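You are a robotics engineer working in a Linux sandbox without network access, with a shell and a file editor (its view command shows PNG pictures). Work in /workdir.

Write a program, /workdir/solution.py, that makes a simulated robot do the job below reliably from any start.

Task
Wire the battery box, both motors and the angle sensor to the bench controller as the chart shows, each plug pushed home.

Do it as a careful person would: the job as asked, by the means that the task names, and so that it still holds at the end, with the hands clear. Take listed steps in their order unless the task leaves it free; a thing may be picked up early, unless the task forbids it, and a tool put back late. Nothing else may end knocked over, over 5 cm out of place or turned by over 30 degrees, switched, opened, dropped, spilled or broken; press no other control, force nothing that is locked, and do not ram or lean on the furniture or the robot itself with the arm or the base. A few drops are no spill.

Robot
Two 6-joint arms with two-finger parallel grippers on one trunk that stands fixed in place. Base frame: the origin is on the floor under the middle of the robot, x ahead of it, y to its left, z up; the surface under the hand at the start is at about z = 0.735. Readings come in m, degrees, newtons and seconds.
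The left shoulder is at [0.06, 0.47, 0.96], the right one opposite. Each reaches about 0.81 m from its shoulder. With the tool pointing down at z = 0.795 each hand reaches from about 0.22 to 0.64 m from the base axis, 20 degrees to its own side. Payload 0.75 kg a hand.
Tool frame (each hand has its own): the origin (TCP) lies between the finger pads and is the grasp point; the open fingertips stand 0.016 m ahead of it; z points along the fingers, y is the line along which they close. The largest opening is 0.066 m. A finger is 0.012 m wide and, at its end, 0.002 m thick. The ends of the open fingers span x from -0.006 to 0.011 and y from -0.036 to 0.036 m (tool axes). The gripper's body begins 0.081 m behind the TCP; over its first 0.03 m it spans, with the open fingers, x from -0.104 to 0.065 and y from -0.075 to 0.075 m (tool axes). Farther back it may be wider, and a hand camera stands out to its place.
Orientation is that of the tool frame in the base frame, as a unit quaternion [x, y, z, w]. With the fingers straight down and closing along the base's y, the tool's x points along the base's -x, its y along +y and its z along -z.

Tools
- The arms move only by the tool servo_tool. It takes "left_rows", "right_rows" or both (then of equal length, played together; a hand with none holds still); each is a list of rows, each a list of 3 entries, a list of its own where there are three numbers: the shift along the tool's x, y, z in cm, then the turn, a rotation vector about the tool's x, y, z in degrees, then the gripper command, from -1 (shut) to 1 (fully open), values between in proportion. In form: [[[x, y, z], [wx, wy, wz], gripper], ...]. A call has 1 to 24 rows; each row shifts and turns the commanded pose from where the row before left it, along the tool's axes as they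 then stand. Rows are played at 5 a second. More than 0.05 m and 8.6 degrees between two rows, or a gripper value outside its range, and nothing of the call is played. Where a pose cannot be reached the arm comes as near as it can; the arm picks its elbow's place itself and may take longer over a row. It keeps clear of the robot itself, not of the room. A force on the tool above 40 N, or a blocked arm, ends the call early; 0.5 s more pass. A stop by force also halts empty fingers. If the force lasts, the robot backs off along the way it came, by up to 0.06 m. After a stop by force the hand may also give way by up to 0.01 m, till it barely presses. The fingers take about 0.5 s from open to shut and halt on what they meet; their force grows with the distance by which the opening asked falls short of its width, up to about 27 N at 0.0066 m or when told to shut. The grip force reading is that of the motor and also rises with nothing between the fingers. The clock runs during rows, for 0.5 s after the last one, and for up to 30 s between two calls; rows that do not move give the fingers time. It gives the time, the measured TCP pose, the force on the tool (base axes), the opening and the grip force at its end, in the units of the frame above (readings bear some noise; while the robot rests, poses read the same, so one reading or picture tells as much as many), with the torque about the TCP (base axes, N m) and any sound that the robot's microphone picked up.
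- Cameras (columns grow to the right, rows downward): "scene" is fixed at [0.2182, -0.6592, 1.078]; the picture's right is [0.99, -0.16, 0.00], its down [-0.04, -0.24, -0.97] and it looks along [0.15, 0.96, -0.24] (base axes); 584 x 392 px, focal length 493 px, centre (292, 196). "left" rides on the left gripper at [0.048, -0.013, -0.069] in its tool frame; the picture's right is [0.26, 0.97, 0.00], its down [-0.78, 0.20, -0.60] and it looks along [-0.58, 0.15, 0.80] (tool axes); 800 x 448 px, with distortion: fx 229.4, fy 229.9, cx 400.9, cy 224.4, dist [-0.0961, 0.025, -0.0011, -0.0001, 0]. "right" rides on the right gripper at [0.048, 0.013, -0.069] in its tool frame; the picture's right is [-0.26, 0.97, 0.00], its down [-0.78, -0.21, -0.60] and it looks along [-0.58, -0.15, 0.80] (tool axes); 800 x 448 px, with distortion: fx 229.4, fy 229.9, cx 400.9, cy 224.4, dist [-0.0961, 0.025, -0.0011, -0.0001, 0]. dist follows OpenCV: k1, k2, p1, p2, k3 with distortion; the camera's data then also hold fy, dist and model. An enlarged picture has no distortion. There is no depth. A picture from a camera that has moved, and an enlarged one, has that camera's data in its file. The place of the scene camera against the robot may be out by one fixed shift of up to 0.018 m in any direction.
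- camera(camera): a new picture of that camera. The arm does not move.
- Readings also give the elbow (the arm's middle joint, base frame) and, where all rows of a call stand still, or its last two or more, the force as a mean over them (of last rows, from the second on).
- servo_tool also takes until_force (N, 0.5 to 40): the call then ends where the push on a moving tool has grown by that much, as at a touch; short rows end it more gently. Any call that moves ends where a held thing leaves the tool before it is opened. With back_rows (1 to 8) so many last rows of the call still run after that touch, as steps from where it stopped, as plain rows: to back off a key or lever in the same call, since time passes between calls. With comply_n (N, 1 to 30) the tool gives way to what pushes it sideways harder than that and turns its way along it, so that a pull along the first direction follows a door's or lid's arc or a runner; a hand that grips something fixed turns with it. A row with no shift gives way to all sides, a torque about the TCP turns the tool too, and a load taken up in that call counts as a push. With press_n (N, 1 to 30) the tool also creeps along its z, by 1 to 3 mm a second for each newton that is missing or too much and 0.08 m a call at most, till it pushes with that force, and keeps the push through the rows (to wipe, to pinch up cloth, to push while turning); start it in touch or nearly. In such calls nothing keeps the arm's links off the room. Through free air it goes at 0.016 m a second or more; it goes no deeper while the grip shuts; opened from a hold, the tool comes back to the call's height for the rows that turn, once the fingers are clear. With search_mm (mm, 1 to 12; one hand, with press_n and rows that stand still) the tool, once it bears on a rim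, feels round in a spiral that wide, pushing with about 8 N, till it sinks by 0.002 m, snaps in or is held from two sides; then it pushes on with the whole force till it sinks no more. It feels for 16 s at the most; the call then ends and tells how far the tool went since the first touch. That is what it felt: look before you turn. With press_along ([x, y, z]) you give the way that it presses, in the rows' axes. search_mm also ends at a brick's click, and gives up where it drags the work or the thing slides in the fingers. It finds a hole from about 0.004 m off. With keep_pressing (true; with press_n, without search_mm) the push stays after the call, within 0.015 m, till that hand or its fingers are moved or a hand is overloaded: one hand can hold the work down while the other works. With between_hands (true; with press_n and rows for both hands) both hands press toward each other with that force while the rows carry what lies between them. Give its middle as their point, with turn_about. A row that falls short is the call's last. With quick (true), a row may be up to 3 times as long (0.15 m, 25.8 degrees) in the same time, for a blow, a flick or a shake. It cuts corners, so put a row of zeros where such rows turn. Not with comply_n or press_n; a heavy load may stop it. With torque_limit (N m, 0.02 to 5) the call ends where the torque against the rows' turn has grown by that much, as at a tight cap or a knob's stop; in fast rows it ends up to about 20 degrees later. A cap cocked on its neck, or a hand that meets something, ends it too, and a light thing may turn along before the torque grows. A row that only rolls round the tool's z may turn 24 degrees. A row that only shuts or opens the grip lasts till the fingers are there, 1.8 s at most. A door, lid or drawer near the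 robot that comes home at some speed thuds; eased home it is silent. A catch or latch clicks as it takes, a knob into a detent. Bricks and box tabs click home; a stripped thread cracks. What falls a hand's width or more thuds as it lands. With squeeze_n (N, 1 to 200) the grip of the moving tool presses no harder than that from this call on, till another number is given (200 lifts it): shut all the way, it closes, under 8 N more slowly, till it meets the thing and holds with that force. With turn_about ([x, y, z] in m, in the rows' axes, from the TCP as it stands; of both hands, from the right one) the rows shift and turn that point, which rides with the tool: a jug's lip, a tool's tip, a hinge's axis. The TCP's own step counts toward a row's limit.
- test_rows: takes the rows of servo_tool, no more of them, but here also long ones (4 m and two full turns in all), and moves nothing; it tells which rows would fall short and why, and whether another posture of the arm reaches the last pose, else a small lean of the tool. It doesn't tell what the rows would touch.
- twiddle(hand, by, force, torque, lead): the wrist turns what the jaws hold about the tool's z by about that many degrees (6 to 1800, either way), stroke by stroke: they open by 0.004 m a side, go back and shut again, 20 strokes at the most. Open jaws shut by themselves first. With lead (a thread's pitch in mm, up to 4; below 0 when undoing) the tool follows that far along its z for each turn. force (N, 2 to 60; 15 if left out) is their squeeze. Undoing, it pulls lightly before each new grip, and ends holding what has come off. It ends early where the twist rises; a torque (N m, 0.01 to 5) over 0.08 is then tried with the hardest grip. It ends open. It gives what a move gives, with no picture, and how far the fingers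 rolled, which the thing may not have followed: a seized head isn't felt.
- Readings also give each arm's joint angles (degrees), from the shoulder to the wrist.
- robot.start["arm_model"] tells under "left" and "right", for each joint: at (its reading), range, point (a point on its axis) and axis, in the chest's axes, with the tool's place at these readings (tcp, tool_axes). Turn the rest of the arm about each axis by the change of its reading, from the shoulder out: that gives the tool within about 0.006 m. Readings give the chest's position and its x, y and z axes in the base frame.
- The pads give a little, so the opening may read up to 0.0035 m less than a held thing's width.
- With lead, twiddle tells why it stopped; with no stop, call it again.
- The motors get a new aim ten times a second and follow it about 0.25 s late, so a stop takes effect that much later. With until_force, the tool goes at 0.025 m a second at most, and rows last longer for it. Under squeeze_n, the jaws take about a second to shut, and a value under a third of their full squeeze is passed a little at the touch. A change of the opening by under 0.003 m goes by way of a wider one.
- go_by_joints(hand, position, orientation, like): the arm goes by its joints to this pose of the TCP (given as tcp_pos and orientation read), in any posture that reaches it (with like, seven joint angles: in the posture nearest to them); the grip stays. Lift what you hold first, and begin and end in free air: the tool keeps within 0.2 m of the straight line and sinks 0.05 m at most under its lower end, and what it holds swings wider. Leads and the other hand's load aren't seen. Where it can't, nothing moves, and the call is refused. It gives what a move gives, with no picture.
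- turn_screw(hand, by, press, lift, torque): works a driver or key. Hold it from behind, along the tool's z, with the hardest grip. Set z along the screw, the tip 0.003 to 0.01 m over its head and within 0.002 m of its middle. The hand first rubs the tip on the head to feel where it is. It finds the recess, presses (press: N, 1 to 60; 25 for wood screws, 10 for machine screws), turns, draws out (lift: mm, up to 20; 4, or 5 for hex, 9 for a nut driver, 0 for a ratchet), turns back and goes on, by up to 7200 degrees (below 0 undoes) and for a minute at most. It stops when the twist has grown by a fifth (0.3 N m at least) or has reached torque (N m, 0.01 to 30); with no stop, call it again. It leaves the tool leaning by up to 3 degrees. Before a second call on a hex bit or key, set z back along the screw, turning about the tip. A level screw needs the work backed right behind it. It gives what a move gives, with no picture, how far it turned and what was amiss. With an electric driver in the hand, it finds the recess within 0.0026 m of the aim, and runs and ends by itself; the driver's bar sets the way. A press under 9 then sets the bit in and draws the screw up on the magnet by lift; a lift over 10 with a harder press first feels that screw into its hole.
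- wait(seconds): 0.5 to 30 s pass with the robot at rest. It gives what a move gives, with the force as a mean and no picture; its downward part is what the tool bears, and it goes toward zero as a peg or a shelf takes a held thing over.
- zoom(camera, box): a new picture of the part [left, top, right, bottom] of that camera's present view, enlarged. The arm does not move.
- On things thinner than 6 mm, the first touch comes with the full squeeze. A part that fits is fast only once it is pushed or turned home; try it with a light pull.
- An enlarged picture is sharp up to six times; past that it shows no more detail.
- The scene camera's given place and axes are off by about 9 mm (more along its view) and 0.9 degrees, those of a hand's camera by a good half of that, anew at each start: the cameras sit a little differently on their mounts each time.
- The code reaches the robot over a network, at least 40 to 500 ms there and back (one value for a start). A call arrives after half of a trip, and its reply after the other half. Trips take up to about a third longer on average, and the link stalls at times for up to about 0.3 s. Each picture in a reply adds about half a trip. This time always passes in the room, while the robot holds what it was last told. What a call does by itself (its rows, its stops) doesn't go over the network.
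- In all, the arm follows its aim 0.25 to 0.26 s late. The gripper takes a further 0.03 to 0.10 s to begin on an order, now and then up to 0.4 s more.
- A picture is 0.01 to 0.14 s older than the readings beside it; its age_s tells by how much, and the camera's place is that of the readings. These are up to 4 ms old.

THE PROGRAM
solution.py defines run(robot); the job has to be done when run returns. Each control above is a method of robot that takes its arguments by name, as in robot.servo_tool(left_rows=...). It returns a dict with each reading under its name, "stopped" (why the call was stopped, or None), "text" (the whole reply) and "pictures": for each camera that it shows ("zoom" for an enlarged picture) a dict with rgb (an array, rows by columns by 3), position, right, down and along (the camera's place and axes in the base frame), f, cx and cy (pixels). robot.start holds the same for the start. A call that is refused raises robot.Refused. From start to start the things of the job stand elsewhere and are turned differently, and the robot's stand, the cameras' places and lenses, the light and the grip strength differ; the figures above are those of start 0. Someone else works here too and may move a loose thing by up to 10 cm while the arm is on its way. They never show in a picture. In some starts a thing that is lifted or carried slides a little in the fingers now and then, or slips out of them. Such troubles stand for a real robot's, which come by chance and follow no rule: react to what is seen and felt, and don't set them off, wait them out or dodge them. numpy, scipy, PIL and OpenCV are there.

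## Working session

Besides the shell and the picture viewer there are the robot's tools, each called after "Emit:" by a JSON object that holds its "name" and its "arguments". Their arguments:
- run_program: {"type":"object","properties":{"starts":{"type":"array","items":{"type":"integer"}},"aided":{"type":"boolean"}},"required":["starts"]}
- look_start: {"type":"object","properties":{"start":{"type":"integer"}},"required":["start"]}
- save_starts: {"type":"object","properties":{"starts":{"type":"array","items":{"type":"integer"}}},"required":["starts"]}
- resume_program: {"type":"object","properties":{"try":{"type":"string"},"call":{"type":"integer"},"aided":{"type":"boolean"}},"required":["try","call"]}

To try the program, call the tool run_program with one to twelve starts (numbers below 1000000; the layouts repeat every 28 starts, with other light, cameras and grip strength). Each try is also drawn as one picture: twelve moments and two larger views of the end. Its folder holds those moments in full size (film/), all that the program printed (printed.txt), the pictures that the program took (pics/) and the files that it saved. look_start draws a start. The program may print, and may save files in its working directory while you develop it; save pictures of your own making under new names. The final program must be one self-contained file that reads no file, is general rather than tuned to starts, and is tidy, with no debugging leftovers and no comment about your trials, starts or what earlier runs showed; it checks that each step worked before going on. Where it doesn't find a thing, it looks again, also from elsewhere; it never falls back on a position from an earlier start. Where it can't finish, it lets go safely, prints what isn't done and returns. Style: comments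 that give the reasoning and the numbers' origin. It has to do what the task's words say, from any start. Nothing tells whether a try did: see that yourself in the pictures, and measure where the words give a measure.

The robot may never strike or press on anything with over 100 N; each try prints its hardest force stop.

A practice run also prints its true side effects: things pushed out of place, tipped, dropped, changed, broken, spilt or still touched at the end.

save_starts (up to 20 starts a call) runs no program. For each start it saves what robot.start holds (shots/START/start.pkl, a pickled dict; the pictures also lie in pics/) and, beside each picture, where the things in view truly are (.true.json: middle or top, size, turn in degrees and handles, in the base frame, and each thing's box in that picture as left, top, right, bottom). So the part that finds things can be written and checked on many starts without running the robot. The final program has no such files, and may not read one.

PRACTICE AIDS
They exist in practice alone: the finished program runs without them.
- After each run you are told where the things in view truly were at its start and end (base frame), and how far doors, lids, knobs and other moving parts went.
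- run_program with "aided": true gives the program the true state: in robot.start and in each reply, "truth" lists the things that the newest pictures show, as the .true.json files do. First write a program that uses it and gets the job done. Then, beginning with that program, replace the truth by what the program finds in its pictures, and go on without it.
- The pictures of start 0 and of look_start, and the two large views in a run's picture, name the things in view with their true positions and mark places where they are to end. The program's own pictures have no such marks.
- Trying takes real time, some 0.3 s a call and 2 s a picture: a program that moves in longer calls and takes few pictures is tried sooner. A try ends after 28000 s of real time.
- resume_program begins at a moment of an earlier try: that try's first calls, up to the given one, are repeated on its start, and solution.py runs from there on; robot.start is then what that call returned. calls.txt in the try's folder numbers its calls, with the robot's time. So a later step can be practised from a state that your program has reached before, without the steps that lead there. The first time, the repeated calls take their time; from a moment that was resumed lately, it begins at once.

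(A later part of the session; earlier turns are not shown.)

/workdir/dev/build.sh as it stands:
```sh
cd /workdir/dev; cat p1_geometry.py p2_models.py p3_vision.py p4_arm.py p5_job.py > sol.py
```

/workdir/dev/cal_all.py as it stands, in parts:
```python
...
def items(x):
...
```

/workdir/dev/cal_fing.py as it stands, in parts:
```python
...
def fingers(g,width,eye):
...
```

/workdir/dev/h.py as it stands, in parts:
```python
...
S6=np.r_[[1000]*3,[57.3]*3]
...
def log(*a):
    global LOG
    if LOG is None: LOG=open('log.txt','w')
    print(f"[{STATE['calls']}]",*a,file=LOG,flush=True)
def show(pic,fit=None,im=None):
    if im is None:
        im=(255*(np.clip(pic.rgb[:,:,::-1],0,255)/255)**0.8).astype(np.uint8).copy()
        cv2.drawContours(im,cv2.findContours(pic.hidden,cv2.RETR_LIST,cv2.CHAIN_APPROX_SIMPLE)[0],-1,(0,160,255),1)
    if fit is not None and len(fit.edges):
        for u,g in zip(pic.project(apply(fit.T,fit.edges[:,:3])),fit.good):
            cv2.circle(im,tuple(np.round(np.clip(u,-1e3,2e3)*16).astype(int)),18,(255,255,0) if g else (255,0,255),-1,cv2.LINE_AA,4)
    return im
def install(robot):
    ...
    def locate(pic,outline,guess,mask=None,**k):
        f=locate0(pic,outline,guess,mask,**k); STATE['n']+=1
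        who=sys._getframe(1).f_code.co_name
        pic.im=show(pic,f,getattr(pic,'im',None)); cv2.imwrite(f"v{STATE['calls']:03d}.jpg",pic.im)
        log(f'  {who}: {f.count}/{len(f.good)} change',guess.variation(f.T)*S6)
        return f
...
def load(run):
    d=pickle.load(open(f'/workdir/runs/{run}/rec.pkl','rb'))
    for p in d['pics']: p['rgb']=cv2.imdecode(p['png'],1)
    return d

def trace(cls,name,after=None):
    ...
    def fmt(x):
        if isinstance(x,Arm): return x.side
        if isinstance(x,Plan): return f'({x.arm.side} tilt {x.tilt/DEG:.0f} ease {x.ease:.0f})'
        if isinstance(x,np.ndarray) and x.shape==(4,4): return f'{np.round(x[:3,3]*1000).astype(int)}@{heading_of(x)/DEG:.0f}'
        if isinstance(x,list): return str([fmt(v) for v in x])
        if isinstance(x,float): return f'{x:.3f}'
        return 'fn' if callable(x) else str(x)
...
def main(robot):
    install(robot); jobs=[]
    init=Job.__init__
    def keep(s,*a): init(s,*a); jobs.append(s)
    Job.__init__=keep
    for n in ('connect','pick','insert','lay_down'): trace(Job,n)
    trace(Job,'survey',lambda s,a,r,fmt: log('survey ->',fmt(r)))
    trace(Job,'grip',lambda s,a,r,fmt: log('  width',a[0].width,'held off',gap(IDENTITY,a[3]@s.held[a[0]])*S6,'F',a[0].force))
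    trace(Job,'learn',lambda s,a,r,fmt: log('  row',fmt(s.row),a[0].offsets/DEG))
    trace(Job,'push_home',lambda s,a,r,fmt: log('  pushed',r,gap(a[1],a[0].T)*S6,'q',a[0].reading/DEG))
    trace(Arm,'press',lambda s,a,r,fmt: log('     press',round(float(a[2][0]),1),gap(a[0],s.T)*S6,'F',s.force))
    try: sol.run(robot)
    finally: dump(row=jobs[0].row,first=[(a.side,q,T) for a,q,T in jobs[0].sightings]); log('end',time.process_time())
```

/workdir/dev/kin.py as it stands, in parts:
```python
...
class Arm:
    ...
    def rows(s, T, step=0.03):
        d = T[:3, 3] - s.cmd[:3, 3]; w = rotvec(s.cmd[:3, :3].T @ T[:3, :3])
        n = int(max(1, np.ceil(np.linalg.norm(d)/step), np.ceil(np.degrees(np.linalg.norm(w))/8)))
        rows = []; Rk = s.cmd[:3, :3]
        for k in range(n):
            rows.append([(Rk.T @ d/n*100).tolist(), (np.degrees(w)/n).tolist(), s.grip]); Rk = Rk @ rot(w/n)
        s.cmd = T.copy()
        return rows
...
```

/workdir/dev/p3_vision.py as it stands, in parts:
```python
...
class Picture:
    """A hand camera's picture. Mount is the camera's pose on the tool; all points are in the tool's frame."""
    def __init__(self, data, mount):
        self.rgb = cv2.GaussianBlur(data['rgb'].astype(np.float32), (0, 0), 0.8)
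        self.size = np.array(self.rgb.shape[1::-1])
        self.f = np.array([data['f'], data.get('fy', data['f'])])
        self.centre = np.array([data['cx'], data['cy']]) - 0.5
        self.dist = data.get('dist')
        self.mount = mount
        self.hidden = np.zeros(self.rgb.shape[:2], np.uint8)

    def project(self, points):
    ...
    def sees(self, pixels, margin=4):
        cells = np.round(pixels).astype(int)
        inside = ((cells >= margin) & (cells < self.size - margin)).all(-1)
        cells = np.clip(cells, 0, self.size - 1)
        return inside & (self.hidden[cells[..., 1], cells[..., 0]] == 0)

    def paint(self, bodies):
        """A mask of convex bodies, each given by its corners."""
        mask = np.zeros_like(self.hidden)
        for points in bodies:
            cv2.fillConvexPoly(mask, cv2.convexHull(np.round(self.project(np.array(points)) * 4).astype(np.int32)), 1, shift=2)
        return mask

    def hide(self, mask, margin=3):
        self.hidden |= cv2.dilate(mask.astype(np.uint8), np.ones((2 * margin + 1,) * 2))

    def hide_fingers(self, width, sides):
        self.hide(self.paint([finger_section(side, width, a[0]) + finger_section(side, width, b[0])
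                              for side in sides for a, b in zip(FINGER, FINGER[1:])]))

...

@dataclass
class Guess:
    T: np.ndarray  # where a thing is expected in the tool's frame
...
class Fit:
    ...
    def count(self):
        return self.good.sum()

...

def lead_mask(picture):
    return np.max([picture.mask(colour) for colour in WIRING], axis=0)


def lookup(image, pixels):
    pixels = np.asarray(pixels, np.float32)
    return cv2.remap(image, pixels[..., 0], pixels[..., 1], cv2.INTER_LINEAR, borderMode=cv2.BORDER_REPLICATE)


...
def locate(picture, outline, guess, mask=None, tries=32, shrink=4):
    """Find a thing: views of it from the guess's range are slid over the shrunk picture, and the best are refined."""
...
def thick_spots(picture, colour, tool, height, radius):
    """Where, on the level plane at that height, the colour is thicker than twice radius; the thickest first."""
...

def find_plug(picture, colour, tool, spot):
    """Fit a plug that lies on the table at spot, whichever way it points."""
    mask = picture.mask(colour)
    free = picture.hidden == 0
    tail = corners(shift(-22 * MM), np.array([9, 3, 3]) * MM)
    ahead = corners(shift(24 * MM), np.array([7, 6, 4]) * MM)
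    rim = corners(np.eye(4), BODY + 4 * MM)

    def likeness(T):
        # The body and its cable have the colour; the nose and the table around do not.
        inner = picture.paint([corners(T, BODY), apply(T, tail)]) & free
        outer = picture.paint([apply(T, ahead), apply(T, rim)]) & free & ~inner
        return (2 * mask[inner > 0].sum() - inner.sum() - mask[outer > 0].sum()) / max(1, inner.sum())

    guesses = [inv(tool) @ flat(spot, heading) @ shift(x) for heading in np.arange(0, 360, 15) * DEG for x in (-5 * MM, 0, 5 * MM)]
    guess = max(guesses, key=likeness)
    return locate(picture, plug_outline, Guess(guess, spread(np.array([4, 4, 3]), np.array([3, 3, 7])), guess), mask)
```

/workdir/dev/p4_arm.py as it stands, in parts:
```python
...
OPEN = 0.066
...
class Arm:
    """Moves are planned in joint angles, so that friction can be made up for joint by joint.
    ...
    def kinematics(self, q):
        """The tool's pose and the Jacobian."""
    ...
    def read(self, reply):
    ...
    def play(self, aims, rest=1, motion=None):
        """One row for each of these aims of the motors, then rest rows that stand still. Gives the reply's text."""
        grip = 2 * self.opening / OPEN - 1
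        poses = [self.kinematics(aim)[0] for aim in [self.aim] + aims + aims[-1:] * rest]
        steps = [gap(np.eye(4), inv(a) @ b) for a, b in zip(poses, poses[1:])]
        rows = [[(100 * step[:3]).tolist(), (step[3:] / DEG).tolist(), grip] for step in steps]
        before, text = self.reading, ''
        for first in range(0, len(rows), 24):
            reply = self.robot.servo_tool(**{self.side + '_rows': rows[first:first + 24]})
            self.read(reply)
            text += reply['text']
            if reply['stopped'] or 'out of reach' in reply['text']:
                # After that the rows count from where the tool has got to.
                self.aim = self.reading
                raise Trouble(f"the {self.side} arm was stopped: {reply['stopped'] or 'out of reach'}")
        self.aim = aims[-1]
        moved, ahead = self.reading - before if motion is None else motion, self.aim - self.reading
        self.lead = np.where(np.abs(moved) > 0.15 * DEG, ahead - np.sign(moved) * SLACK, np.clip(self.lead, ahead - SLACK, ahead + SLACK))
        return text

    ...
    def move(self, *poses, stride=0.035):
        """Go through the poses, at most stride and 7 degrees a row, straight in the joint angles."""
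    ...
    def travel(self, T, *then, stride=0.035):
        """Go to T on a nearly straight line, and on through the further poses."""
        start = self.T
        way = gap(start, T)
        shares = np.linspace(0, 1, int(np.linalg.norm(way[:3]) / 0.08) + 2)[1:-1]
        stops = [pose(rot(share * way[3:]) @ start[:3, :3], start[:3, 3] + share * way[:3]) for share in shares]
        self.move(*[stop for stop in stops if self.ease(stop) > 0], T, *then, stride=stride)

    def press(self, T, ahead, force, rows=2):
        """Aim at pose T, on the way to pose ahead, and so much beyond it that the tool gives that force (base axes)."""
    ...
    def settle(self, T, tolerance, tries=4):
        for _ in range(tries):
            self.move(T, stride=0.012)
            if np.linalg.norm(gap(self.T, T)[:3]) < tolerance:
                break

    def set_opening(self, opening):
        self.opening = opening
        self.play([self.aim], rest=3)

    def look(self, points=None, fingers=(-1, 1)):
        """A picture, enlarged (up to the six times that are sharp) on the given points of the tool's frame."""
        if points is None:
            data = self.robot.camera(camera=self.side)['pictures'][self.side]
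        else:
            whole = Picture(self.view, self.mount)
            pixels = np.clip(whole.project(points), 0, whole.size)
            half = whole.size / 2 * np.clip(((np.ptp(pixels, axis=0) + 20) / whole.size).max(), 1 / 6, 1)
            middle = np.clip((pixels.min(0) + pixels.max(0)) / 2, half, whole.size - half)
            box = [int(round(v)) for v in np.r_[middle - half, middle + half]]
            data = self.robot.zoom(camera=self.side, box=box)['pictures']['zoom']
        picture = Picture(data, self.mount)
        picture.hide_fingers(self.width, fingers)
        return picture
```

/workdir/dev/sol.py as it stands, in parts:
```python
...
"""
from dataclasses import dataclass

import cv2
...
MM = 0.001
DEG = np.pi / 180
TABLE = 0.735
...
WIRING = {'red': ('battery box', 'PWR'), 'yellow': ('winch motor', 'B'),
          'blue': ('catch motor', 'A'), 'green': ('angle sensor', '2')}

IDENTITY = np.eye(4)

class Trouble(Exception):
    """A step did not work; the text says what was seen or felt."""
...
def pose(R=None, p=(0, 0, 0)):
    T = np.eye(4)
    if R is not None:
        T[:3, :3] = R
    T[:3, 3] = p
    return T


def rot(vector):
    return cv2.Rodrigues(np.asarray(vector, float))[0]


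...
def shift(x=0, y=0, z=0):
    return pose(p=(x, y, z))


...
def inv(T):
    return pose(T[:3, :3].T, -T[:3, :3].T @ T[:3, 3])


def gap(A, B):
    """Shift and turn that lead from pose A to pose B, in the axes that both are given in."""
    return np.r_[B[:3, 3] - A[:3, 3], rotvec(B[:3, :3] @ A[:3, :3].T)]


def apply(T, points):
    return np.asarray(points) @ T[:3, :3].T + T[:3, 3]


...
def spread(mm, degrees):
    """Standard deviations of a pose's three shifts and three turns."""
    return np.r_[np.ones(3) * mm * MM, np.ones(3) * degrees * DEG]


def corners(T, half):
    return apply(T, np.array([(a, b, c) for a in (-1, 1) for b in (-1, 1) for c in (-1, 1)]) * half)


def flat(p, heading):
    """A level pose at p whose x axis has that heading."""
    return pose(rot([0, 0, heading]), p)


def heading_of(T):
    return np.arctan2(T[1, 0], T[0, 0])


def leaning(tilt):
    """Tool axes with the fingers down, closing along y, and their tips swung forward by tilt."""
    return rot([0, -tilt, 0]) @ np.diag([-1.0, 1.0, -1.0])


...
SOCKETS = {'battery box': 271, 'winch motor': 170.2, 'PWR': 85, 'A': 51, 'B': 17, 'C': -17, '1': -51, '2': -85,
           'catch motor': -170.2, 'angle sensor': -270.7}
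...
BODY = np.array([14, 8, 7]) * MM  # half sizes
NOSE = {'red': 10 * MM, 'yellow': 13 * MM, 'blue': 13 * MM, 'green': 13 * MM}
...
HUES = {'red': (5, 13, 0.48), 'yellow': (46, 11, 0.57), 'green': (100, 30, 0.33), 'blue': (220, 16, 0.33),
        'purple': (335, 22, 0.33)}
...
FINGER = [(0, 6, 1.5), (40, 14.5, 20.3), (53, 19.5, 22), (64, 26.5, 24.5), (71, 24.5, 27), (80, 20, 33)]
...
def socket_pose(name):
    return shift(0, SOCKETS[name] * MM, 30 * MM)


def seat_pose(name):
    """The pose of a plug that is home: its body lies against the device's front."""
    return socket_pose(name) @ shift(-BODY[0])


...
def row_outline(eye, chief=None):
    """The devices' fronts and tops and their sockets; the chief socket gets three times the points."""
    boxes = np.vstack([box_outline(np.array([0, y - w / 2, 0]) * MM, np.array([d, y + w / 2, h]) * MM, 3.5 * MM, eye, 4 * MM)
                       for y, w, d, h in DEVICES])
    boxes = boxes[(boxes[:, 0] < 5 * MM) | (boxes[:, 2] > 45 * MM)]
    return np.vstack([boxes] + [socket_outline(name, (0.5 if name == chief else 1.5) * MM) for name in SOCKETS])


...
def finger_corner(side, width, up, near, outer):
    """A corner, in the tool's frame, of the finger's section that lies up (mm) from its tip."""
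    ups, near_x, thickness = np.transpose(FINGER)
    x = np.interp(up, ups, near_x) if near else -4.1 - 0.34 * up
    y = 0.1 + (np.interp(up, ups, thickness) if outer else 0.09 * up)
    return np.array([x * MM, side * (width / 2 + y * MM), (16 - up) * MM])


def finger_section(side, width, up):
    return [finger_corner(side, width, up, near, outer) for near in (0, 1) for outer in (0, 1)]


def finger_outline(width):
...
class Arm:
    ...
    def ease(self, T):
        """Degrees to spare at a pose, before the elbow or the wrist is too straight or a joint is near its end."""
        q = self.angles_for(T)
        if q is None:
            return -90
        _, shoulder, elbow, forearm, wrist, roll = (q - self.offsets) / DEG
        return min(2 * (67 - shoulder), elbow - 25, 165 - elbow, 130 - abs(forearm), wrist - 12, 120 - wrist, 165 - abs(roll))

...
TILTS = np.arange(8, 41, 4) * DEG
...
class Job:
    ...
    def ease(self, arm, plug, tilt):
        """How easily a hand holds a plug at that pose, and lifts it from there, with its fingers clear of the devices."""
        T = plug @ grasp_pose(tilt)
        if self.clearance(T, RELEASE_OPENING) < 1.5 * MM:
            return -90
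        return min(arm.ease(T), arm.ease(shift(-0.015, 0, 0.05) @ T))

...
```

```bash
cd /workdir/runs/013_start0; grep -v "press " log.txt | tail -n +151; cd ../../dev; cat > t10.py <<'E'
import pickle,sys,numpy as np,cv2,itertools
from sol import *
class R: pass
r=R(); r.start=pickle.load(open('/workdir/shots/0/start.pkl','rb'))
job=Job(r); arm=job.arms[1]
job.row=flat((0.7,0,TABLE),0)
print('left arm: best ease by x (rows), y (cols) for a plug on the table')
ys=np.arange(0.5,-0.26,-0.05)
for h in (0,-45,45,-90,90):
  print('heading',h,' '.join(f'{y:6.2f}' for y in ys))
  for x in (0.52,0.46,0.4,0.34,0.28,0.23):
    row=[]
    for y in ys:
        e=[job.ease(arm,flat((x,y,TABLE+0.007),h*DEG),t) for t in TILTS]
        ok=[t/DEG for t,v in zip(TILTS,e) if v>3]
        row.append(f'{ok[0]:2.0f}-{ok[-1]:2.0f} ' if ok else '   .  ')
    print(f'      {x:.2f}',' '.join(row))
print('seat')
for x in (0.48,0.51,0.55):
    job.row=flat((x,0,TABLE),0); row=[]
    for y in ys:
        e=[job.ease(arm,flat((x-0.014,y,TABLE+0.03),0),t) for t in TILTS]
        ok=[t/DEG for t,v in zip(TILTS,e) if v>3]
        row.append(f'{ok[0]:2.0f}-{ok[-1]:2.0f} ' if ok else '   .  ')
    print(f'      {x:.2f}',' '.join(row))
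E
python3 t10.py
```

```text
[285] connect blue
[287]   find_plug: 68/108 change [ 1.6 -1.  -0.6 -1.2 -0.4  1.5]
[287] survey -> ['[441  18 742]@-14']
[288] pick left blue [441  18 742]@-14 0.349
[290]   find_plug: 104/148 change [-12.4   2.9  -3.1   2.5  -1.4 -14. ]
[294]   grip: 75/148 change [ 1.9  1.2 -0.5  1.3 -0.8  1.7]
[296]   width 0.0147 held off [0.9 0.  0.2 0.  0.1 0. ] F [-4.4  5.6  3.5]
[297] lay_down left [370  40 742]@0
[304] connect blue
[306]   find_plug: 91/148 change [ 2.9  1.6 -0.4 -0.   2.   0.5]
[306] survey -> ['[376  35 742]@-30']
[307] pick left blue [376  35 742]@-30 0.279
[309]   find_plug: 133/148 change [-1.   0.  -1.7 -2.2  0.2  1.8]
[312]   grip: 100/148 change [ 1.3  0.6 -1.4  4.3 -1.   0.5]
[316]   width 0.0149 held off [-1.   0.   1.8  0.   0.   0. ] F [ 3.8 -5.5  0. ]
[317] lay_down left [310  20 742]@0
[324] connect blue
[326]   find_plug: 89/148 change [-0.9  1.2 -1.4 -0.   1.6 -0.4]
[326] survey -> ['[320  12 742]@-45']
[326] pick right blue [320  12 742]@-45 0.140
[328]   find_plug: 124/148 change [ 1.4  0.8  0.1 -1.3  1.   0.9]
[332]   grip: 120/148 change [ 1.2 -0.2 -0.2 -2.6 -0.2 -1.1]
[336]   width 0.0149 held off [-0.2  0.   1.9  0.   0.1  0. ] F [ 1.8  4.5 -0.2]
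[337] insert right blue catch motor
[340]   sight: 86/108 change [-0.1 -0.2  0.5 -0.6 -1.1 -0.3]
[340]   sight: 134/146 change [-0.7 -0.  -1.2 -0.1  0.5  0.3]
[340]   row [480 116 735]@0 [ 0.8  0.4 -0.6 -1.5  1.5  0.9]
[343]   sight: 85/108 change [-0.1  0.1  0.2 -0.5  0.9 -0.1]
[343]   sight: 110/125 change [-0.4  0.9  0.2  0.6  0.1  0.8]
[351]    ! None ['heard: snap']
[354]   pushed True [ 0.7  0.1  0.1  0.1  0.3 -0.3] q [46.6 55.1 55.7 -3.9 62.6 49.6]
[358] end 65.257684689
left arm: best ease by x (rows), y (cols) for a plug on the table
heading 0   0.50   0.45   0.40   0.35   0.30   0.25   0.20   0.15   0.10   0.05   0.00  -0.05  -0.10  -0.15  -0.20  -0.25
      0.52  8-20   8-20   8-20   8-24   8-40   8-40   8-40   8-40   8-40  16-40  40-40     .      .      .      .      .  
      0.46  8-16   8-16   8-16   8-16   8-40   8-40   8-40   8-40   8-40   8-40  16-40     .      .      .      .      .  
      0.40  8-12   8- 8   8-12   8-12   8-40   8-40   8-40   8-40   8-40   8-40   8-40  20-40     .      .      .      .  
      0.34    .      .    8- 8   8-28   8-32   8-40   8-40   8-40   8-40   8-40   8-40   8-40     .      .      .      .  
      0.28    .      .      .   24-24   8-28   8-36   8-40   8-40   8-40   8-40   8-40   8-40     .      .      .      .  
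      0.23    .      .      .      .   20-24   8-32   8-40   8-40   8-40   8-40   8-40   8-40   8-40     .      .      .  
heading -45   0.50   0.45   0.40   0.35   0.30   0.25   0.20   0.15   0.10   0.05   0.00  -0.05  -0.10  -0.15  -0.20  -0.25
      0.52  8-40   8-40   8-40   8-40   8-40   8-40   8-28   8-28   8-32  12-32  20-36  36-40     .      .      .      .  
      0.46  8-40   8-40   8-40   8-40   8-40   8-20   8-24   8-24   8-28   8-28   8-32  20-40  36-40     .      .      .  
      0.40  8-40   8-40   8-36   8-36   8-16   8-16   8-16   8-20   8-24   8-28   8-32  12-36  24-40     .      .      .  
      0.34  8-32   8-32   8-28   8- 8   8- 8   8-12   8-12   8-16   8-20   8-24   8-28   8-36  16-40  32-40     .      .  
      0.28 16-24  20-20     .      .      .    8- 8   8-12   8-16   8-20   8-40   8-40   8-40   8-40  24-40     .      .  
      0.23    .      .      .      .      .      .    8- 8   8-12   8-36   8-40   8-40   8-40   8-40  20-40     .      .  
heading 45   0.50   0.45   0.40   0.35   0.30   0.25   0.20   0.15   0.10   0.05   0.00  -0.05  -0.10  -0.15  -0.20  -0.25
      0.52  8-40   8-40   8-40   8-40   8-40   8-40   8-40   8-40   8-12     .      .      .      .      .      .      .  
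      0.46  8-40   8-40   8-40   8-40   8-40   8-40   8-40   8-40   8-40   8-16     .      .      .      .      .      .  
      0.40  8-40   8-40   8-40   8-40   8-40   8-40   8-40   8-40   8-40   8-40   8- 8     .      .      .      .      .  
      0.34  8-28   8-32   8-40   8-40   8-40   8-40   8-40   8-40   8-40   8-40   8-28     .      .      .      .      .  
      0.28 20-20  16-24   8-28   8-36   8-40   8-40   8-40   8-40   8-40   8-40   8-36   8-12     .      .      .      .  
      0.23    .      .   12-24   8-28   8-40   8-40   8-40   8-40   8-40   8-40   8-40   8-20     .      .      .      .  
heading -90   0.50   0.45   0.40   0.35   0.30   0.25   0.20   0.15   0.10   0.05   0.00  -0.05  -0.10  -0.15  -0.20  -0.25
      0.52  8-40   8-40   8-40   8-40   8-40   8-40   8-40   8-40   8-40  16-40  36-40     .      .      .      .      .  
      0.46  8-40   8-40   8-40   8-40   8-40   8-40   8-40   8-40   8-40   8-40  12-40  28-40     .      .      .      .  
      0.40  8-40   8-40   8-40   8-40   8-40   8-40   8-40   8-40   8-40   8-40   8-40  12-40  28-40     .      .      .  
      0.34  8-40   8-40   8-40   8-40   8-40   8-40   8-40   8-40   8-40   8-40   8-40   8-40  16-40  36-40     .      .  
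      0.28  8-36   8-32   8-32   8-32   8-32   8-36   8-40   8-40   8-40   8-40   8-40   8-40   8-40  24-40     .      .  
      0.23  8-24   8-24  12-24  16-24  20-24   8-28   8-32   8-36   8-40   8-40   8-40   8-32   8-36  16-40  36-40     .  
heading 90   0.50   0.45   0.40   0.35   0.30   0.25   0.20   0.15   0.10   0.05   0.00  -0.05  -0.10  -0.15  -0.20  -0.25
      0.52  8-40   8-40   8-40   8-40   8-40   8-36   8-24   8-12     .      .      .      .      .      .      .      .  
      0.46  8-40   8-40   8-40   8-40   8-40   8-40   8-40   8-28   8-16     .      .      .      .      .      .      .  
      0.40  8-40   8-40   8-40   8-40   8-40   8-40   8-40   8-40   8-28   8-12     .      .      .      .      .      .  
      0.34  8-40   8-40   8-40   8-40   8-40   8-40   8-40   8-40   8-36   8-24   8-12     .      .      .      .      .  
      0.28  8-32   8-36   8-36   8-40   8-40   8-40   8-40   8-40   8-40   8-32   8-16     .      .      .      .      .  
      0.23 12-24   8-24   8-24   8-24   8-24   8-24   8-20   8-16   8-12     .      .      .      .      .      .      .  
seat
      0.48  8-16   8-16   8-20   8-20   8-40   8-40   8-40   8-40   8-40   8-40  16-40     .      .      .      .      .  
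      0.51  8-20   8-20   8-20   8-24   8-40   8-40   8-40   8-40   8-40   8-40  24-40     .      .      .      .      .  
      0.55  8-24   8-24   8-24   8-28   8-40   8-40   8-40   8-40   8-40  16-40  40-40     .      .      .      .      .  
```

```bash
cd /workdir/dev; mkdir -p old; cp p*_*.py old/; python3 - <<'E'
import re
s=open('p1_geometry.py').read()
s=s.replace("from dataclasses import dataclass\n","import copy\nimport itertools\nfrom dataclasses import dataclass\n")
s=s.replace("""          'blue': ('catch motor', 'A'), 'green': ('angle sensor', '2')}
""","""          'blue': ('catch motor', 'A'), 'green': ('angle sensor', '2')}
COLOUR_OF = {socket: colour for colour, sockets in WIRING.items() for socket in sockets}
""")
open('p1_geometry.py','w').write(s)

s=open('p3_vision.py').read()
s=s.replace("""        self.size = np.array(self.rgb.shape[1::-1])
""","""        self.hsv = np.moveaxis(cv2.cvtColor(self.rgb / 255, cv2.COLOR_RGB2HSV), 2, 0)
        self.size = np.array(self.rgb.shape[1::-1])
""")
a=s.index("    def hide(self"); b=s.index("@dataclass\nclass Guess")
s=s[:a]+'''    def without(self, mask, margin=3):
        """The same picture with the mask's pixels left out of all fits."""
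        other = copy.copy(self)
        other.hidden = self.hidden | cv2.dilate(mask.astype(np.uint8), np.ones((2 * margin + 1,) * 2))
        return other

    def without_fingers(self, width, sides):
        return self.without(self.paint([finger_section(side, width, a[0]) + finger_section(side, width, b[0])
                                        for side in sides for a, b in zip(FINGER, FINGER[1:])]))

    def mask(self, colour):
        hue, saturation, value = self.hsv
        middle, half, least = HUES[colour]
        return ((np.abs((hue - middle + 180) % 360 - 180) < half) & (saturation > least) & (value > 0.14)).astype(np.float32)

    def leads(self, but=None):
        """A mask of the leads, without specks."""
        masks = [cv2.morphologyEx(self.mask(colour), cv2.MORPH_OPEN, np.ones((3, 3))) for colour in WIRING if colour != but]
        return np.max(masks, axis=0)


'''+s[b:]
a=s.index("def lead_mask"); b=s.index("def lookup")
s=s[:a]+s[b:]
a=s.index("def find_plug")
s=s[:a]+'''def fit_plug(picture, colour, T, sigma):
    """Fit a plug that is expected at T. Other leads may lie across it."""
    return locate(picture.without(picture.leads(but=colour), 2), plug_outline, Guess(T, sigma, T), picture.mask(colour))


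def fit_row(picture, T, sigma, chief=None, **search):
    """Fit the row of devices that is expected at T. Leads may stand before it."""
    return locate(picture.without(picture.leads()), lambda eye: row_outline(eye, chief), Guess(T, sigma, IDENTITY), **search)


def find_plug(picture, colour, tool, spot):
    """Fit a plug that lies on the table at spot, whichever way it points."""
    mask = picture.mask(colour)
    free = (picture.hidden == 0) & (picture.leads(but=colour) == 0)
    tail = corners(shift(-22 * MM), np.array([9, 3, 3]) * MM)
    ahead = corners(shift(24 * MM), np.array([7, 6, 4]) * MM)
    rim = corners(np.eye(4), BODY + 4 * MM)

    def likeness(T):
        # The body and its cable have the colour; the nose and the table around do not.
        inner = picture.paint([corners(T, BODY), apply(T, tail)]) > 0
        outer = picture.paint([apply(T, ahead), apply(T, rim)]) > 0
        return ((2 * mask[inner & free] - 1).sum() - mask[outer & free & ~inner].sum()) / max(1, inner.sum())

    guesses = [inv(tool) @ flat(spot, heading) @ shift(x) for heading in np.arange(0, 360, 15) * DEG for x in (-5 * MM, 0, 5 * MM)]
    return fit_plug(picture, colour, max(guesses, key=likeness), spread(np.array([4, 4, 3]), np.array([3, 3, 7])))
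'''
open('p3_vision.py','w').write(s)

s=open('p4_arm.py').read()
s=s.replace("""        picture = Picture(data, self.mount)
        picture.hide_fingers(self.width, fingers)
        return picture
""","""        return Picture(data, self.mount).without_fingers(self.width, fingers)
""")
s=s.replace("""            reply = self.robot.servo_tool(**{self.side + '_rows': rows[first:first + 24]})
""","""            try:
                reply = self.robot.servo_tool(**{self.side + '_rows': rows[first:first + 24]})
            except self.robot.Refused as refusal:
                raise Trouble(f'a move of the {self.side} arm was refused: {refusal}') from refusal
""")
open('p4_arm.py','w').write(s)
E
cat > p5_job.py <<'E'
# ---------------------------------------------------------------- the job

# A plug lies level on the table and goes level into its socket, so the tool's tilt is chosen once for both.
# Under 8 degrees the fingers would meet the device's front; over 40 the camera would meet the leads.
TILTS = np.arange(8, 41, 4) * DEG
ENOUGH_EASE = 6
PICK_OPENING = 0.030  # 7 mm on each side of the plug
RELEASE_OPENING = 0.025  # clears a neighbour 34 mm away
HELD_WIDTH = (0.0138, 0.0168)  # a plug is 16 mm wide, and the pads give by about 1 mm

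# Places to look from: x, y to the arm's side, height over the table, tilt, turn toward the middle. From the first,
# the camera sees its whole half of the table past the fingertips, and the other arm is free to work.
LOOKOUTS = [(0.22, 0.22, 0.36, 22, 15), (0.3, 0.2, 0.3, 14, 10), (0.25, 0.3, 0.3, 14, 15), (0.34, 0.17, 0.34, 8, 0)]

# The map of the table: cells of 4 mm over all that a lead can reach.
CELLS = np.stack(np.meshgrid(np.arange(0.19, 0.58, 0.004), np.arange(-0.62, 0.66, 0.004), TABLE), -1).reshape(-1, 3)


def grasp_pose(tilt):
    """The tool's pose in a plug's frame. The fingertips stay 5 mm over the table, so as not to pinch a cable."""
    R = leaning(tilt)
    tip = np.array([-7 + tilt / DEG / 10, 0, -2]) * MM
    return pose(R, tip - R @ finger_corner(0, 0, 0, True, False))


def between_fingers(T):
    """A plug's pose in the tool's frame once the fingers have centred it and turned it flat to their pads."""
    return pose(rot([0, np.arctan2(-T[2, 0], T[0, 0]), 0]), T[:3, 3] * [1, 0, 1])


def on_table(T):
    return flat((*T[:2, 3], TABLE + BODY[2]), heading_of(T))


def partner(socket):
    return next(other for other in WIRING[COLOUR_OF[socket]] if other != socket)


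def distance(A, B):
    return np.linalg.norm(A[:3, 3] - B[:3, 3])


@dataclass
class Plan:
    ease: float
    arm: Arm
    tilt: float


class Job:
    def __init__(self, robot):
        self.arms = [Arm(robot, 'right'), Arm(robot, 'left')]
        self.row = None
        self.sightings = []  # of the row: arm, joint readings, the row's pose in the tool's frame
        self.home = set()  # sockets whose plug is home
        self.held = {}  # for an arm that holds a plug, its pose in the tool's frame
        self.plugs = {}  # for each colour, the poses of the loose plugs from right to left
        self.cables = {}  # for each colour, the cells of the map that the lead lies on or hangs over
        self.setbacks = []  # socket and plug's pose of each try that failed

    # ---- getting one's bearings

    def go_to_lookout(self, arm, number=0):
        x, y, height, tilt, turn = LOOKOUTS[number % len(LOOKOUTS)]
        T = pose(rot([0, 0, -arm.outward * turn * DEG]) @ leaning(tilt * DEG), (x, arm.outward * y, TABLE + height))
        if distance(arm.T, T) > 0.025:
            if arm.T[2, 3] < TABLE + 0.12:
                arm.travel(shift(-0.03, 0, 0.05) @ arm.T)
            arm.opening = OPEN
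            arm.travel(T)

    def find_mount(self, arm):
        """The camera sits some millimetres off its given place: find it from the dark fingers over the light table."""
        for x, y in ((0.25, 0.2), (0.22, 0.26), (0.3, 0.15), (0.2, 0.16)):
            arm.travel(pose(leaning(0), (x, arm.outward * y, TABLE + 0.2)))
            edges = finger_outline(arm.width)
            picture = arm.look(np.r_[edges[:, :3], corners(shift(z=0.016), [0.02, 0.04, 0])], fingers=())
            fit = locate(picture, lambda eye: edges, Guess(IDENTITY, spread(4, 0.3), IDENTITY), tries=48)
            if fit.share > 0.8:
                arm.mount = inv(fit.T) @ arm.mount
                return
        raise Trouble(f'the {arm.side} camera does not make out the fingers')

    def find_row(self, arm):
        """Find the devices, from where they were seen before or from the purple sensor at their end."""
        for number in range(len(LOOKOUTS)):
            self.go_to_lookout(arm, number)
            picture = arm.look(corners(inv(arm.T) @ shift(0.52, arm.outward * 0.15, TABLE), [0.1, 0.33, 0.03]))
            guesses = [] if self.row is None else [self.row]
            for x, y, _ in thick_spots(picture, 'purple', arm.T, TABLE + 0.035, 8 * MM)[:3]:
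                guesses.append(shift(x - 0.015, y - SOCKETS['angle sensor'] * MM, TABLE))
            for guess in guesses:
                fit = fit_row(picture, inv(arm.T) @ guess, spread(12, 3.5), tries=72)
                if fit.count > 150 and fit.share > 0.7:
                    self.learn(arm, fit.T)
                    return
        raise Trouble(f'the {arm.side} camera does not find the devices')

    def learn(self, arm, seen):
        """Fit the row's place on the table and the offsets of all joints to every sighting so far."""
        self.sightings.append((arm, arm.reading, seen))
        start = arm.T @ seen if self.row is None else self.row

        def unpack(x):
            return flat((x[0], x[1], TABLE), x[2]), dict(zip(self.arms, x[3:].reshape(2, 6)))

        def misses(x):
            # Play in the joints leaves about 2 mm and 0.6 degrees that no offset explains.
            row, offsets = unpack(x)
            seen = [gap(a.kinematics(q + offsets[a])[0], row @ inv(T)) / spread(2, 0.6) for a, q, T in self.sightings]
            return np.concatenate(seen + [x[3:] / (1.5 * DEG)])

        x = least_squares(misses, np.r_[start[:2, 3], heading_of(start), np.zeros(12)], loss='soft_l1').x
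        self.row, offsets = unpack(x)
        for a in self.arms:
            a.offsets = offsets[a]

    def seat(self, socket):
        return self.row @ seat_pose(socket)

    def open_sockets(self, colour):
        return sorted(set(WIRING[colour]) - self.home, key=SOCKETS.get)

    # ---- finding the leads

    def spots(self, picture, colour, tool):
        """Where a picture shows something as thick as a plug on the table before the devices."""
        seated = [corners(inv(tool) @ self.seat(socket), BODY + 6 * MM) for socket in self.home & set(WIRING[colour])]
        spots = thick_spots(picture.without(picture.paint(seated)), colour, tool, TABLE + BODY[2], 4.5 * MM)
        # Other parts, some of them red, lie from half a metre to the left of the controller on.
        return [spot for spot in spots if (np.abs(apply(inv(self.row), spot)[:2] + [0.2, 0]) < [0.2, 0.5]).all()]

    def plug_near(self, arm, colour, tool, place, reach):
        """Look closely at a place, the tool being at that pose. Gives the pose of the plug that lies there, or None."""
        picture = arm.look(corners(inv(tool) @ shift(*place), [0.035, 0.035, 0.01]))
        for spot in sorted(self.spots(picture, colour, tool), key=lambda spot: np.linalg.norm(spot - place))[:2]:
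            if np.linalg.norm(spot - place) < reach:
                fit = find_plug(picture, colour, tool, spot)
                if fit.share > 0.55 and fit.count > 50:
                    return tool @ fit.T
        return None

    def survey(self, lookout):
        """Map the leads, find their loose plugs, and see that the others are still in their sockets."""
        self.plugs = {colour: [] for colour in WIRING}
        self.cables = {colour: np.zeros(len(CELLS), bool) for colour in WIRING}
        views = []
        for arm in self.arms:
            self.go_to_lookout(arm, lookout)
            picture = arm.look(corners(inv(arm.T) @ shift(0.4, arm.outward * 0.26, TABLE), [0.19, 0.3, 0]))
            # The devices tell where the camera is more truly than the joints do.
            fit = fit_row(picture, inv(arm.T) @ self.row, spread(6, 1.5))
            tool = self.row @ inv(fit.T) if fit.count > 80 and fit.share > 0.7 else arm.T
            views.append((arm, picture, tool))
            self.map_cables(picture, tool, CELLS[:, 1] * arm.outward > -0.02)
            for socket in list(self.home):
                seat = picture.paint([corners(inv(tool) @ self.seat(socket), BODY)]) > 0
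                seen = seat & (picture.hidden == 0) & (picture.leads(but=COLOUR_OF[socket]) == 0)
                if seen.sum() > 0.5 * seat.sum() > 50 and picture.mask(COLOUR_OF[socket])[seen].mean() < 0.3:
                    print(f'The plug has come out of socket {socket}.')
                    self.home.remove(socket)
        for colour, plugs in self.plugs.items():
            spots = [(spot, arm, tool) for arm, picture, tool in views for spot in self.spots(picture, colour, tool)[:4]]
            for spot, arm, tool in sorted(spots, key=lambda s: s[0][1] * s[1].outward < 0):
                if len(plugs) < len(self.open_sockets(colour)) and all(np.linalg.norm(spot - plug[:3, 3]) > 0.022 for plug in plugs):
                    plug = self.plug_near(arm, colour, tool, spot, 0.02)
                    if plug is not None and all(distance(plug, other) > 0.014 for other in plugs):
                        plugs.append(on_table(plug))
            plugs.sort(key=lambda plug: plug[1, 3])
        if lookout % len(LOOKOUTS):
            for arm in self.arms:
                self.go_to_lookout(arm)

    def map_cables(self, picture, tool, wanted):
        """One picture does not show a cable's height: one that hangs from a socket may be anywhere up to 30 mm."""
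        for colour, cells in self.cables.items():
            mask = cv2.dilate(cv2.morphologyEx(picture.mask(colour), cv2.MORPH_OPEN, np.ones((2, 2))), np.ones((3, 3)))
            for height in (5, 17, 29) if self.home & set(WIRING[colour]) else (5,):
                pixels = picture.project(apply(inv(tool) @ shift(z=height * MM), CELLS))
                cells |= wanted & picture.sees(pixels) & (lookup(mask, pixels[None])[0] > 0.5)

    def clutter(self, place, half, colours):
        """The share of a patch of table that these leads take up."""
        patch = (np.abs(apply(inv(place), CELLS)[:, :2]) < half).all(1)
        return sum(self.cables[colour][patch].sum() for colour in colours) / max(1, patch.sum())

    # ---- choosing plug, hand and tilt

    def hindrance(self, plug, socket):
        """What speaks against putting this plug into this socket now rather than later."""
        colour = COLOUR_OF[socket]
        inward = np.sign(SOCKETS[partner(socket)] - SOCKETS[socket])
        cost = 0.4 * (partner(socket) not in self.home)  # a lead that is begun is best finished
        for other_colour, others in self.plugs.items():
            for other in others:
                if other is not plug:
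                    # The cable will hang from the socket in a bow 0.17 m deep, and bar the way to plugs under it.
                    x, y, _ = apply(inv(self.row @ socket_pose(socket)), other[:3, 3])
                    if x > -0.16 and abs(y - inward * 2.2 * x * x) < 0.028:
                        cost += 1 if x < -0.08 else 2
                    if other_colour == colour and y * inward < 0:
                        cost += 0.7  # the lead would be laid across itself
        movable = [other for other in WIRING if other != colour and self.plugs[other]]
        cost += min(1.5, 10 * self.clutter(plug, [0.016, 0.014], movable))
        return cost + sum(0.5 * (socket == failed) + (distance(plug, place) < 0.02) for failed, place in self.setbacks)

    def ease(self, arm, plug, tilt):
        """How easily a hand holds a plug at that pose, and lifts it from there, with its fingers clear of the devices."""
        T = plug @ grasp_pose(tilt)
        if self.clearance(T, RELEASE_OPENING) < 1.5 * MM:
            return -90
        return min(arm.ease(T), arm.ease(shift(-0.015, 0, 0.05) @ T))

    def clearance(self, T, opening):
        """The distance from the fingers to the devices' fronts."""
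        points = apply(inv(self.row) @ T, [p for side in (-1, 1) for up in range(0, 70, 4) for p in finger_section(side, opening, up)])
        return -np.max(points[:, 0], where=points[:, 2] < 0.058, initial=-1)

    def plan(self, plug, goal, arms=None):
        """The best hand and tilt to take a plug from one pose to another; a moderate tilt sees the most."""
        plans = []
        for arm in arms or self.arms:
            for tilt in TILTS:
                ease = self.ease(arm, goal, tilt)
                plans.append(Plan(min(ease, self.ease(arm, plug, tilt)) if ease > -20 else ease, arm, tilt))
        return max(plans, key=lambda plan: min(plan.ease, 20) - 0.25 * abs(plan.tilt / DEG - 20))

    def shortfall(self, plug, socket):
        """How far the ease of taking a plug straight to its socket falls short of what will do."""
        seat = self.seat(socket)
        return min(ENOUGH_EASE, self.plan(seat, seat).ease - 1) - self.plan(plug, seat).ease

    def free_place(self, plug, socket, ease_there):
        """A bare place nearby to lay a plug down, from where it can be taken to its socket."""
        others = [colour for colour in WIRING if colour != COLOUR_OF[socket]]
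        # The bent cable turns a plug away from its other end by 30 degrees or so: it is laid down that way.
        heading = 30 * DEG * np.sign(SOCKETS[socket] - SOCKETS[partner(socket)])
        places = [flat((x, y, TABLE + BODY[2]), heading) for x in np.arange(self.row[0, 3] - 0.1, 0.26, -0.025)
                  for y in plug[1, 3] + np.arange(-0.3, 0.31, 0.02)]
        if partner(socket) in self.home:
            places = [place for place in places if distance(place, self.seat(partner(socket))) < 0.3]
        costs = [60 * self.clutter(place, [0.035, 0.025], others) + 30 * distance(plug, place) for place in places]
        best, best_value = None, -np.inf
        for cost, place in sorted(zip(costs, places), key=lambda pair: pair[0]):
            if 10 - cost < best_value:
                break
            spare = ease_there(place)
            if spare > 0:
                for turn in (-15 * DEG, 15 * DEG):
                    spare = min(spare, ENOUGH_EASE - self.shortfall(place @ flat((0, 0, 0), turn), socket))
                if min(spare, 10) - cost > best_value:
                    best, best_value = place, min(spare, 10) - cost
        if best is None:
            raise Trouble(f'there is no place to lay the {COLOUR_OF[socket]} plug down')
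        return best

    # ---- handling a plug

    def pick(self, arm, colour, plug, tilt):
        """Lift a plug off the table. Tells whether it has come up alone."""
        grasp = grasp_pose(tilt)
        arm.opening = PICK_OPENING
        arm.travel(shift(-0.02, 0, 0.09) @ plug @ grasp, shift(z=0.045) @ plug @ grasp)
        seen = self.plug_near(arm, colour, arm.T, plug[:3, 3], 0.035)
        if seen is None or abs(gap(plug, seen)[5]) > 25 * DEG:
            raise Trouble(f'the {colour} plug does not lie where it was seen')
        self.grip(arm, colour, seen, grasp)
        # Lifted from under a seated plug it would lever that out, so there it is first drawn back over the table.
        room = min(0, -0.1 - apply(inv(self.row), plug[:3, 3])[0])
        if room < 0 and any(abs(self.seat(socket)[1, 3] - plug[1, 3]) < 0.04 for socket in self.home):
            arm.move(shift(room, 0, 0.004) @ arm.T, stride=0.012)
        arm.move(shift(-0.015, 0, 0.05) @ arm.T, stride=0.02)
        picture = arm.look(corners(self.held[arm], BODY + 10 * MM))
        body = (picture.paint([corners(self.held[arm], BODY - MM)]) > 0) & (picture.hidden == 0)
        return picture.leads(but=colour)[body].mean() < 0.04

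    def grip(self, arm, colour, plug, grasp):
        """Lower the open fingers around a plug, take a last look, and shut them."""
        arm.settle(shift(z=0.02) @ plug @ grasp, 2.5 * MM, 3)
        arm.settle(shift(z=0.003) @ plug @ grasp, 2 * MM, 2)
        seen = inv(arm.T) @ plug
        fit = fit_plug(arm.look(corners(seen, [0.028, 0.014, 0.01])), colour, seen, spread(1.5, 1.5))
        if fit.share < 0.5 or fit.count < 35:
            raise Trouble(f'the {colour} plug is not seen between the fingers')
        plug = arm.T @ fit.T
        arm.settle(plug @ grasp, 1.3 * MM, 3)
        held = between_fingers(inv(arm.T) @ plug)
        arm.set_opening(0)
        if not HELD_WIDTH[0] < arm.width < HELD_WIDTH[1]:
            raise Trouble(f'the fingers shut to {arm.width / MM:.1f} mm, which is not the width of the {colour} plug')
        self.held[arm] = held

    def lay_down(self, arm, place):
        T = place @ inv(self.held[arm])
        arm.travel(shift(z=0.045) @ T, stride=0.025)
        arm.move(shift(z=0.012) @ T, stride=0.015)
        arm.move(T, stride=0.008)
        self.let_go(arm)

    def let_go(self, arm):
        self.held.pop(arm, None)
        arm.set_opening(max(RELEASE_OPENING, arm.width + 5 * MM))
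        arm.move(shift(z=0.02) @ arm.T @ shift(z=-0.03), stride=0.015)

    def sight(self, arm, socket, row, sigma, half):
        """Fit both the held plug, which may have slid, and the socket before it. Gives the row in the tool's frame."""
        colour, seen, held = COLOUR_OF[socket], inv(arm.T) @ row, self.held[arm]
        near = np.sign(arm.mount[1, 3])
        picture = arm.look(np.r_[corners(seen @ socket_pose(socket), [0, half, 0.025]), corners(held, BODY)], fingers=[near])
        plug = fit_plug(picture, colour, held, spread(np.array([2, 0.4, 2]), np.array([0.8, 4, 0.8])))
        if plug.count < 35:
            raise Trouble(f'the {colour} plug is not seen in the fingers')
        self.held[arm] = plug.T
        nose = NOSE[colour] / 2
        picture = picture.without(picture.paint([corners(plug.T, BODY), corners(plug.T @ shift(BODY[0] + nose), [nose, 0.006, 0.004])]))
        fit = fit_row(picture.without_fingers(arm.width, [-near]), seen, sigma, socket)
        rim = np.linalg.norm(fit.edges[:, :3] - socket_pose(socket)[:3, 3], axis=1) < 0.01
        return fit.T if fit.share > 0.6 and fit.good[rim].sum() >= max(20, 0.6 * rim.sum()) else None

    def insert(self, arm, socket):
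        row, colour = self.row, COLOUR_OF[socket]
        nose = NOSE[colour]

        def tool(depth, y=0.0, z=0.0):
            """The tool's pose that puts the tip of the plug's nose at that place in the socket's frame."""
            return row @ seat_pose(socket) @ shift(depth - nose, y, z) @ inv(self.held[arm])

        def tip():
            return apply(inv(row @ socket_pose(socket)) @ arm.T @ self.held[arm], [BODY[0] + nose, 0, 0])

        # The camera sits to one side and sees the socket through the gap between the fingers only from that side.
        aside = arm.mount[1, 3]
        arm.travel(tool(-0.045, 0.8 * aside, 0.035), stride=0.025)
        for y, z in ((0.8 * aside, 0.004), (1.3 * aside, -0.004), (0.3 * aside, 0.012)):
            arm.move(tool(-0.035, y, z), stride=0.015)
            seen = self.sight(arm, socket, row, spread(6, 2.5), 0.12)
            if seen is not None:
                break
        else:
            raise Trouble(f'socket {socket} is not seen')
        self.learn(arm, seen)
        row = arm.T @ seen

        # The nose's chamfer finds the socket from 2.5 mm off. Height is the least sure, so further tries vary it.
        for lift in np.array([0, 0, 1.5, -1.5, 0]) * MM:
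            if arm.ease(tool(nose)) < -8 or self.clearance(self.row @ inv(row) @ tool(nose), 2 * BODY[1]) < 0:
                raise Trouble(f'the {colour} plug has slid too far in the fingers')
            arm.settle(tool(-0.013, 0.4 * aside, -0.002), 2 * MM, 2)
            seen = self.sight(arm, socket, row, spread(2, 1), 0.05)
            if seen is None:
                continue
            row = arm.T @ seen
            forward = row[:3, 0]
            for depth in np.array([-11, -8, -5, -2]) * MM:
                arm.press(tool(depth, z=lift), tool(depth + 2 * MM, z=lift), 0 * forward, rows=1)
            if np.linalg.norm(tip()[1:] - [0, lift]) < 2 * MM:
                for depth, force in ((3 * MM, 2), (6 * MM, 4), (7 * MM, 5)):
                    if tip()[0] < 4 * MM:
                        arm.press(tool(depth, z=lift), tool(depth + 2 * MM, z=lift), force * forward)
                if tip()[0] > 3 * MM and self.push_home(arm, tool(nose), forward):
                    self.home.add(socket)
                    self.let_go(arm)
                    return
            arm.move(tool(-0.008, *tip()[1:]), stride=0.005)
        raise Trouble(f'the {colour} plug does not go into socket {socket}')

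    def push_home(self, arm, T, forward):
        """Push ever harder till the plug snaps in, then try it with a light pull."""
        beyond = shift(*(2 * MM * forward)) @ T
        for force in (5, 8, 11, 14, 17, 20):
            if 'snap' in arm.press(T, beyond, force * forward):
                break
        arm.press(T, beyond, 8 * forward)
        depth = (arm.T[:3, 3] - T[:3, 3]) @ forward
        arm.press(T, T, -4 * forward)
        arm.press(T, T, 1e-3 * forward)
        return depth > -2.5 * MM and (arm.T[:3, 3] - T[:3, 3]) @ forward > depth - 2 * MM

    def retire(self, arm):
        """Let go safely of whatever is held and go back up to the lookout."""
        for _ in range(4):
            try:
                if arm in self.held and arm.width > HELD_WIDTH[0] / 2:
                    back = min(0, -0.1 - apply(inv(self.row), (arm.T @ self.held[arm])[:3, 3])[0])
                    arm.move(shift(back) @ arm.T, stride=0.01)
                    self.lay_down(arm, on_table(arm.T @ self.held[arm]))
                elif arm.opening == 0 or arm.T[2, 3] < TABLE + 0.06:
                    self.let_go(arm)
                self.go_to_lookout(arm)
                return
            except Trouble as trouble:
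                print(f'While drawing back, {trouble}.')
                self.held.pop(arm, None)

    # ---- checking the work

    def seated_plug(self, arm, socket, sigma):
        """Fit a socket's device and its plug in one picture. Gives both poses, or None."""
        picture = arm.look(corners(inv(arm.T) @ self.seat(socket), [0.03, 0.07, 0.03]))
        row = fit_row(picture, inv(arm.T) @ self.row, sigma)
        plug = fit_plug(picture, COLOUR_OF[socket], row.T @ seat_pose(socket), spread(np.array([4, 0.5, 0.5]), np.array([1, 2, 2])))
        if min(row.share, plug.share) < 0.55 or min(row.count, plug.count) < 45:
            return None
        return arm.T @ row.T, arm.T @ plug.T

    def is_flush(self, socket):
        """Whether a plug is seen to lie against its device. The fits are good to about half a millimetre."""
        for arm in sorted(self.arms, key=lambda arm: -arm.outward * self.seat(socket)[1, 3]):
            seen = self.seated_plug(arm, socket, spread(6, 1.5))
            if seen is not None:
                row, plug = seen
                return (inv(row @ seat_pose(socket)) @ plug)[0, 3] > -1.2 * MM
        return False

    def push_again(self, socket):
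        """Take hold of a plug that may stand out of its socket, and push it home."""
        plan = self.plan(self.seat(socket), self.seat(socket))
        arm, grasp = plan.arm, grasp_pose(plan.tilt)
        arm.opening = RELEASE_OPENING
        arm.travel(shift(-0.02, 0, 0.07) @ self.seat(socket) @ grasp, shift(-0.005, 0, 0.04) @ self.seat(socket) @ grasp)
        seen = self.seated_plug(arm, socket, spread(6, 2.5))
        if seen is None:
            raise Trouble(f'the plug in socket {socket} is not seen')
        row, plug = seen
        self.grip(arm, COLOUR_OF[socket], plug, grasp)
        if not self.push_home(arm, row @ seat_pose(socket) @ inv(self.held[arm]), row[:3, 0]):
            self.home.remove(socket)
            raise Trouble(f'the plug does not stay in socket {socket}')
        self.let_go(arm)

    # ---- the whole

    def connect(self, plug, socket):
        """Put a plug into its socket, or else lay it where that can be done next."""
        colour, place = COLOUR_OF[socket], None
        if self.shortfall(plug, socket) > 0:
            place = self.free_place(plug, socket, lambda place: self.plan(plug, place).ease)
        plan = self.plan(plug, self.seat(socket) if place is None else place)
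        alone = self.pick(plan.arm, colour, plug, plan.tilt)
        if place is None and not alone:
            # Another cable lies between the fingers. It springs back when the plug is set down away from it.
            place = self.free_place(plug, socket, lambda place: self.ease(plan.arm, place, plan.tilt))
        if place is None:
            self.insert(plan.arm, socket)
        else:
            self.lay_down(plan.arm, place)
            self.setbacks.append((socket, IDENTITY))

    def next_plug(self):
        """The loose plug that is best taken next, and its socket; the left end of a lead goes to the left socket."""
        options = []
        for colour, plugs in self.plugs.items():
            sockets = self.open_sockets(colour)
            options += zip(plugs, sockets) if len(plugs) == len(sockets) else itertools.product(plugs, sockets)
        return min(options, default=None, key=lambda option: self.hindrance(*option) + distance(option[0], self.seat(option[1]))
                   + 0.3 * (self.shortfall(*option) > 0))

    def wire(self):
        """Gives the sockets that were not seen with their plug home at the end."""
        for arm in sorted(self.arms, key=lambda arm: -arm.outward * arm.T[1, 3]):
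            self.find_mount(arm)
        for arm in self.arms:
            self.find_row(arm)
        lookout, pushed = 0, []
        for _ in range(40):
            option = None
            try:
                self.survey(lookout)
                if len(self.home) == len(COLOUR_OF):
                    doubtful = [socket for socket in COLOUR_OF if not self.is_flush(socket) and pushed.count(socket) < 2]
                    if not doubtful:
                        return
                    pushed.append(doubtful[0])
                    self.push_again(doubtful[0])
                else:
                    option = self.next_plug()
                    if option is None:
                        raise Trouble('no loose plug is to be seen')
                    self.connect(*option)
                lookout = 0
            except Trouble as trouble:
                print(f'Trying again: {trouble}.')
                lookout += 1
                if option is not None:
                    self.setbacks.append(option[::-1])
            for arm in self.arms:
                self.retire(arm)


def run(robot):
    job = Job(robot)
    job.wire()
    print('Home:', sorted(job.home))
E
python3 - <<'E'
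s=open('/workdir/dev/h.py').read()
s=s.replace("""        pic.im=show(pic,f,getattr(pic,'im',None)); cv2.imwrite(f"v{STATE['calls']:03d}.jpg",pic.im)
""","""        same=STATE.get('imc')==STATE['calls']
        STATE['im']=show(pic,f,STATE['im'] if same else None); STATE['imc']=STATE['calls']; cv2.imwrite(f"v{STATE['calls']:03d}.jpg",STATE['im'])
        if who in ('fit_plug','fit_row'): who=sys._getframe(2).f_code.co_name+'/'+who[4:]
""")
s=s.replace("""    for n in ('connect','pick','insert','lay_down'): trace(Job,n)
    trace(Job,'survey',lambda s,a,r,fmt: log('survey ->',fmt(r)))
""","""    for n in ('connect','pick','insert','lay_down','push_again'): trace(Job,n)
    trace(Job,'pick',lambda s,a,r,fmt: r or log('  CAGED'))
    trace(Job,'survey',lambda s,a,r,fmt: log('survey ->',*[c+fmt(p).replace("'",'') for c,p in s.plugs.items() if p],'cpu',int(time.process_time())))
    trace(Job,'seated_plug',lambda s,a,r,fmt: log('  seated',a[1],r and gap(IDENTITY,inv(r[0]@seat_pose(a[1]))@r[1])*S6))
""")
open('/workdir/dev/h.py','w').write(s)
E
sh build.sh; python3 -m pyflakes sol.py 2>&1 | head; python3 -c "import sol"; cat ../solution.py
```

```text
python3.13: No module named pyflakes
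import sys; sys.path.insert(0,'/workdir/dev')
from h import main as run
```

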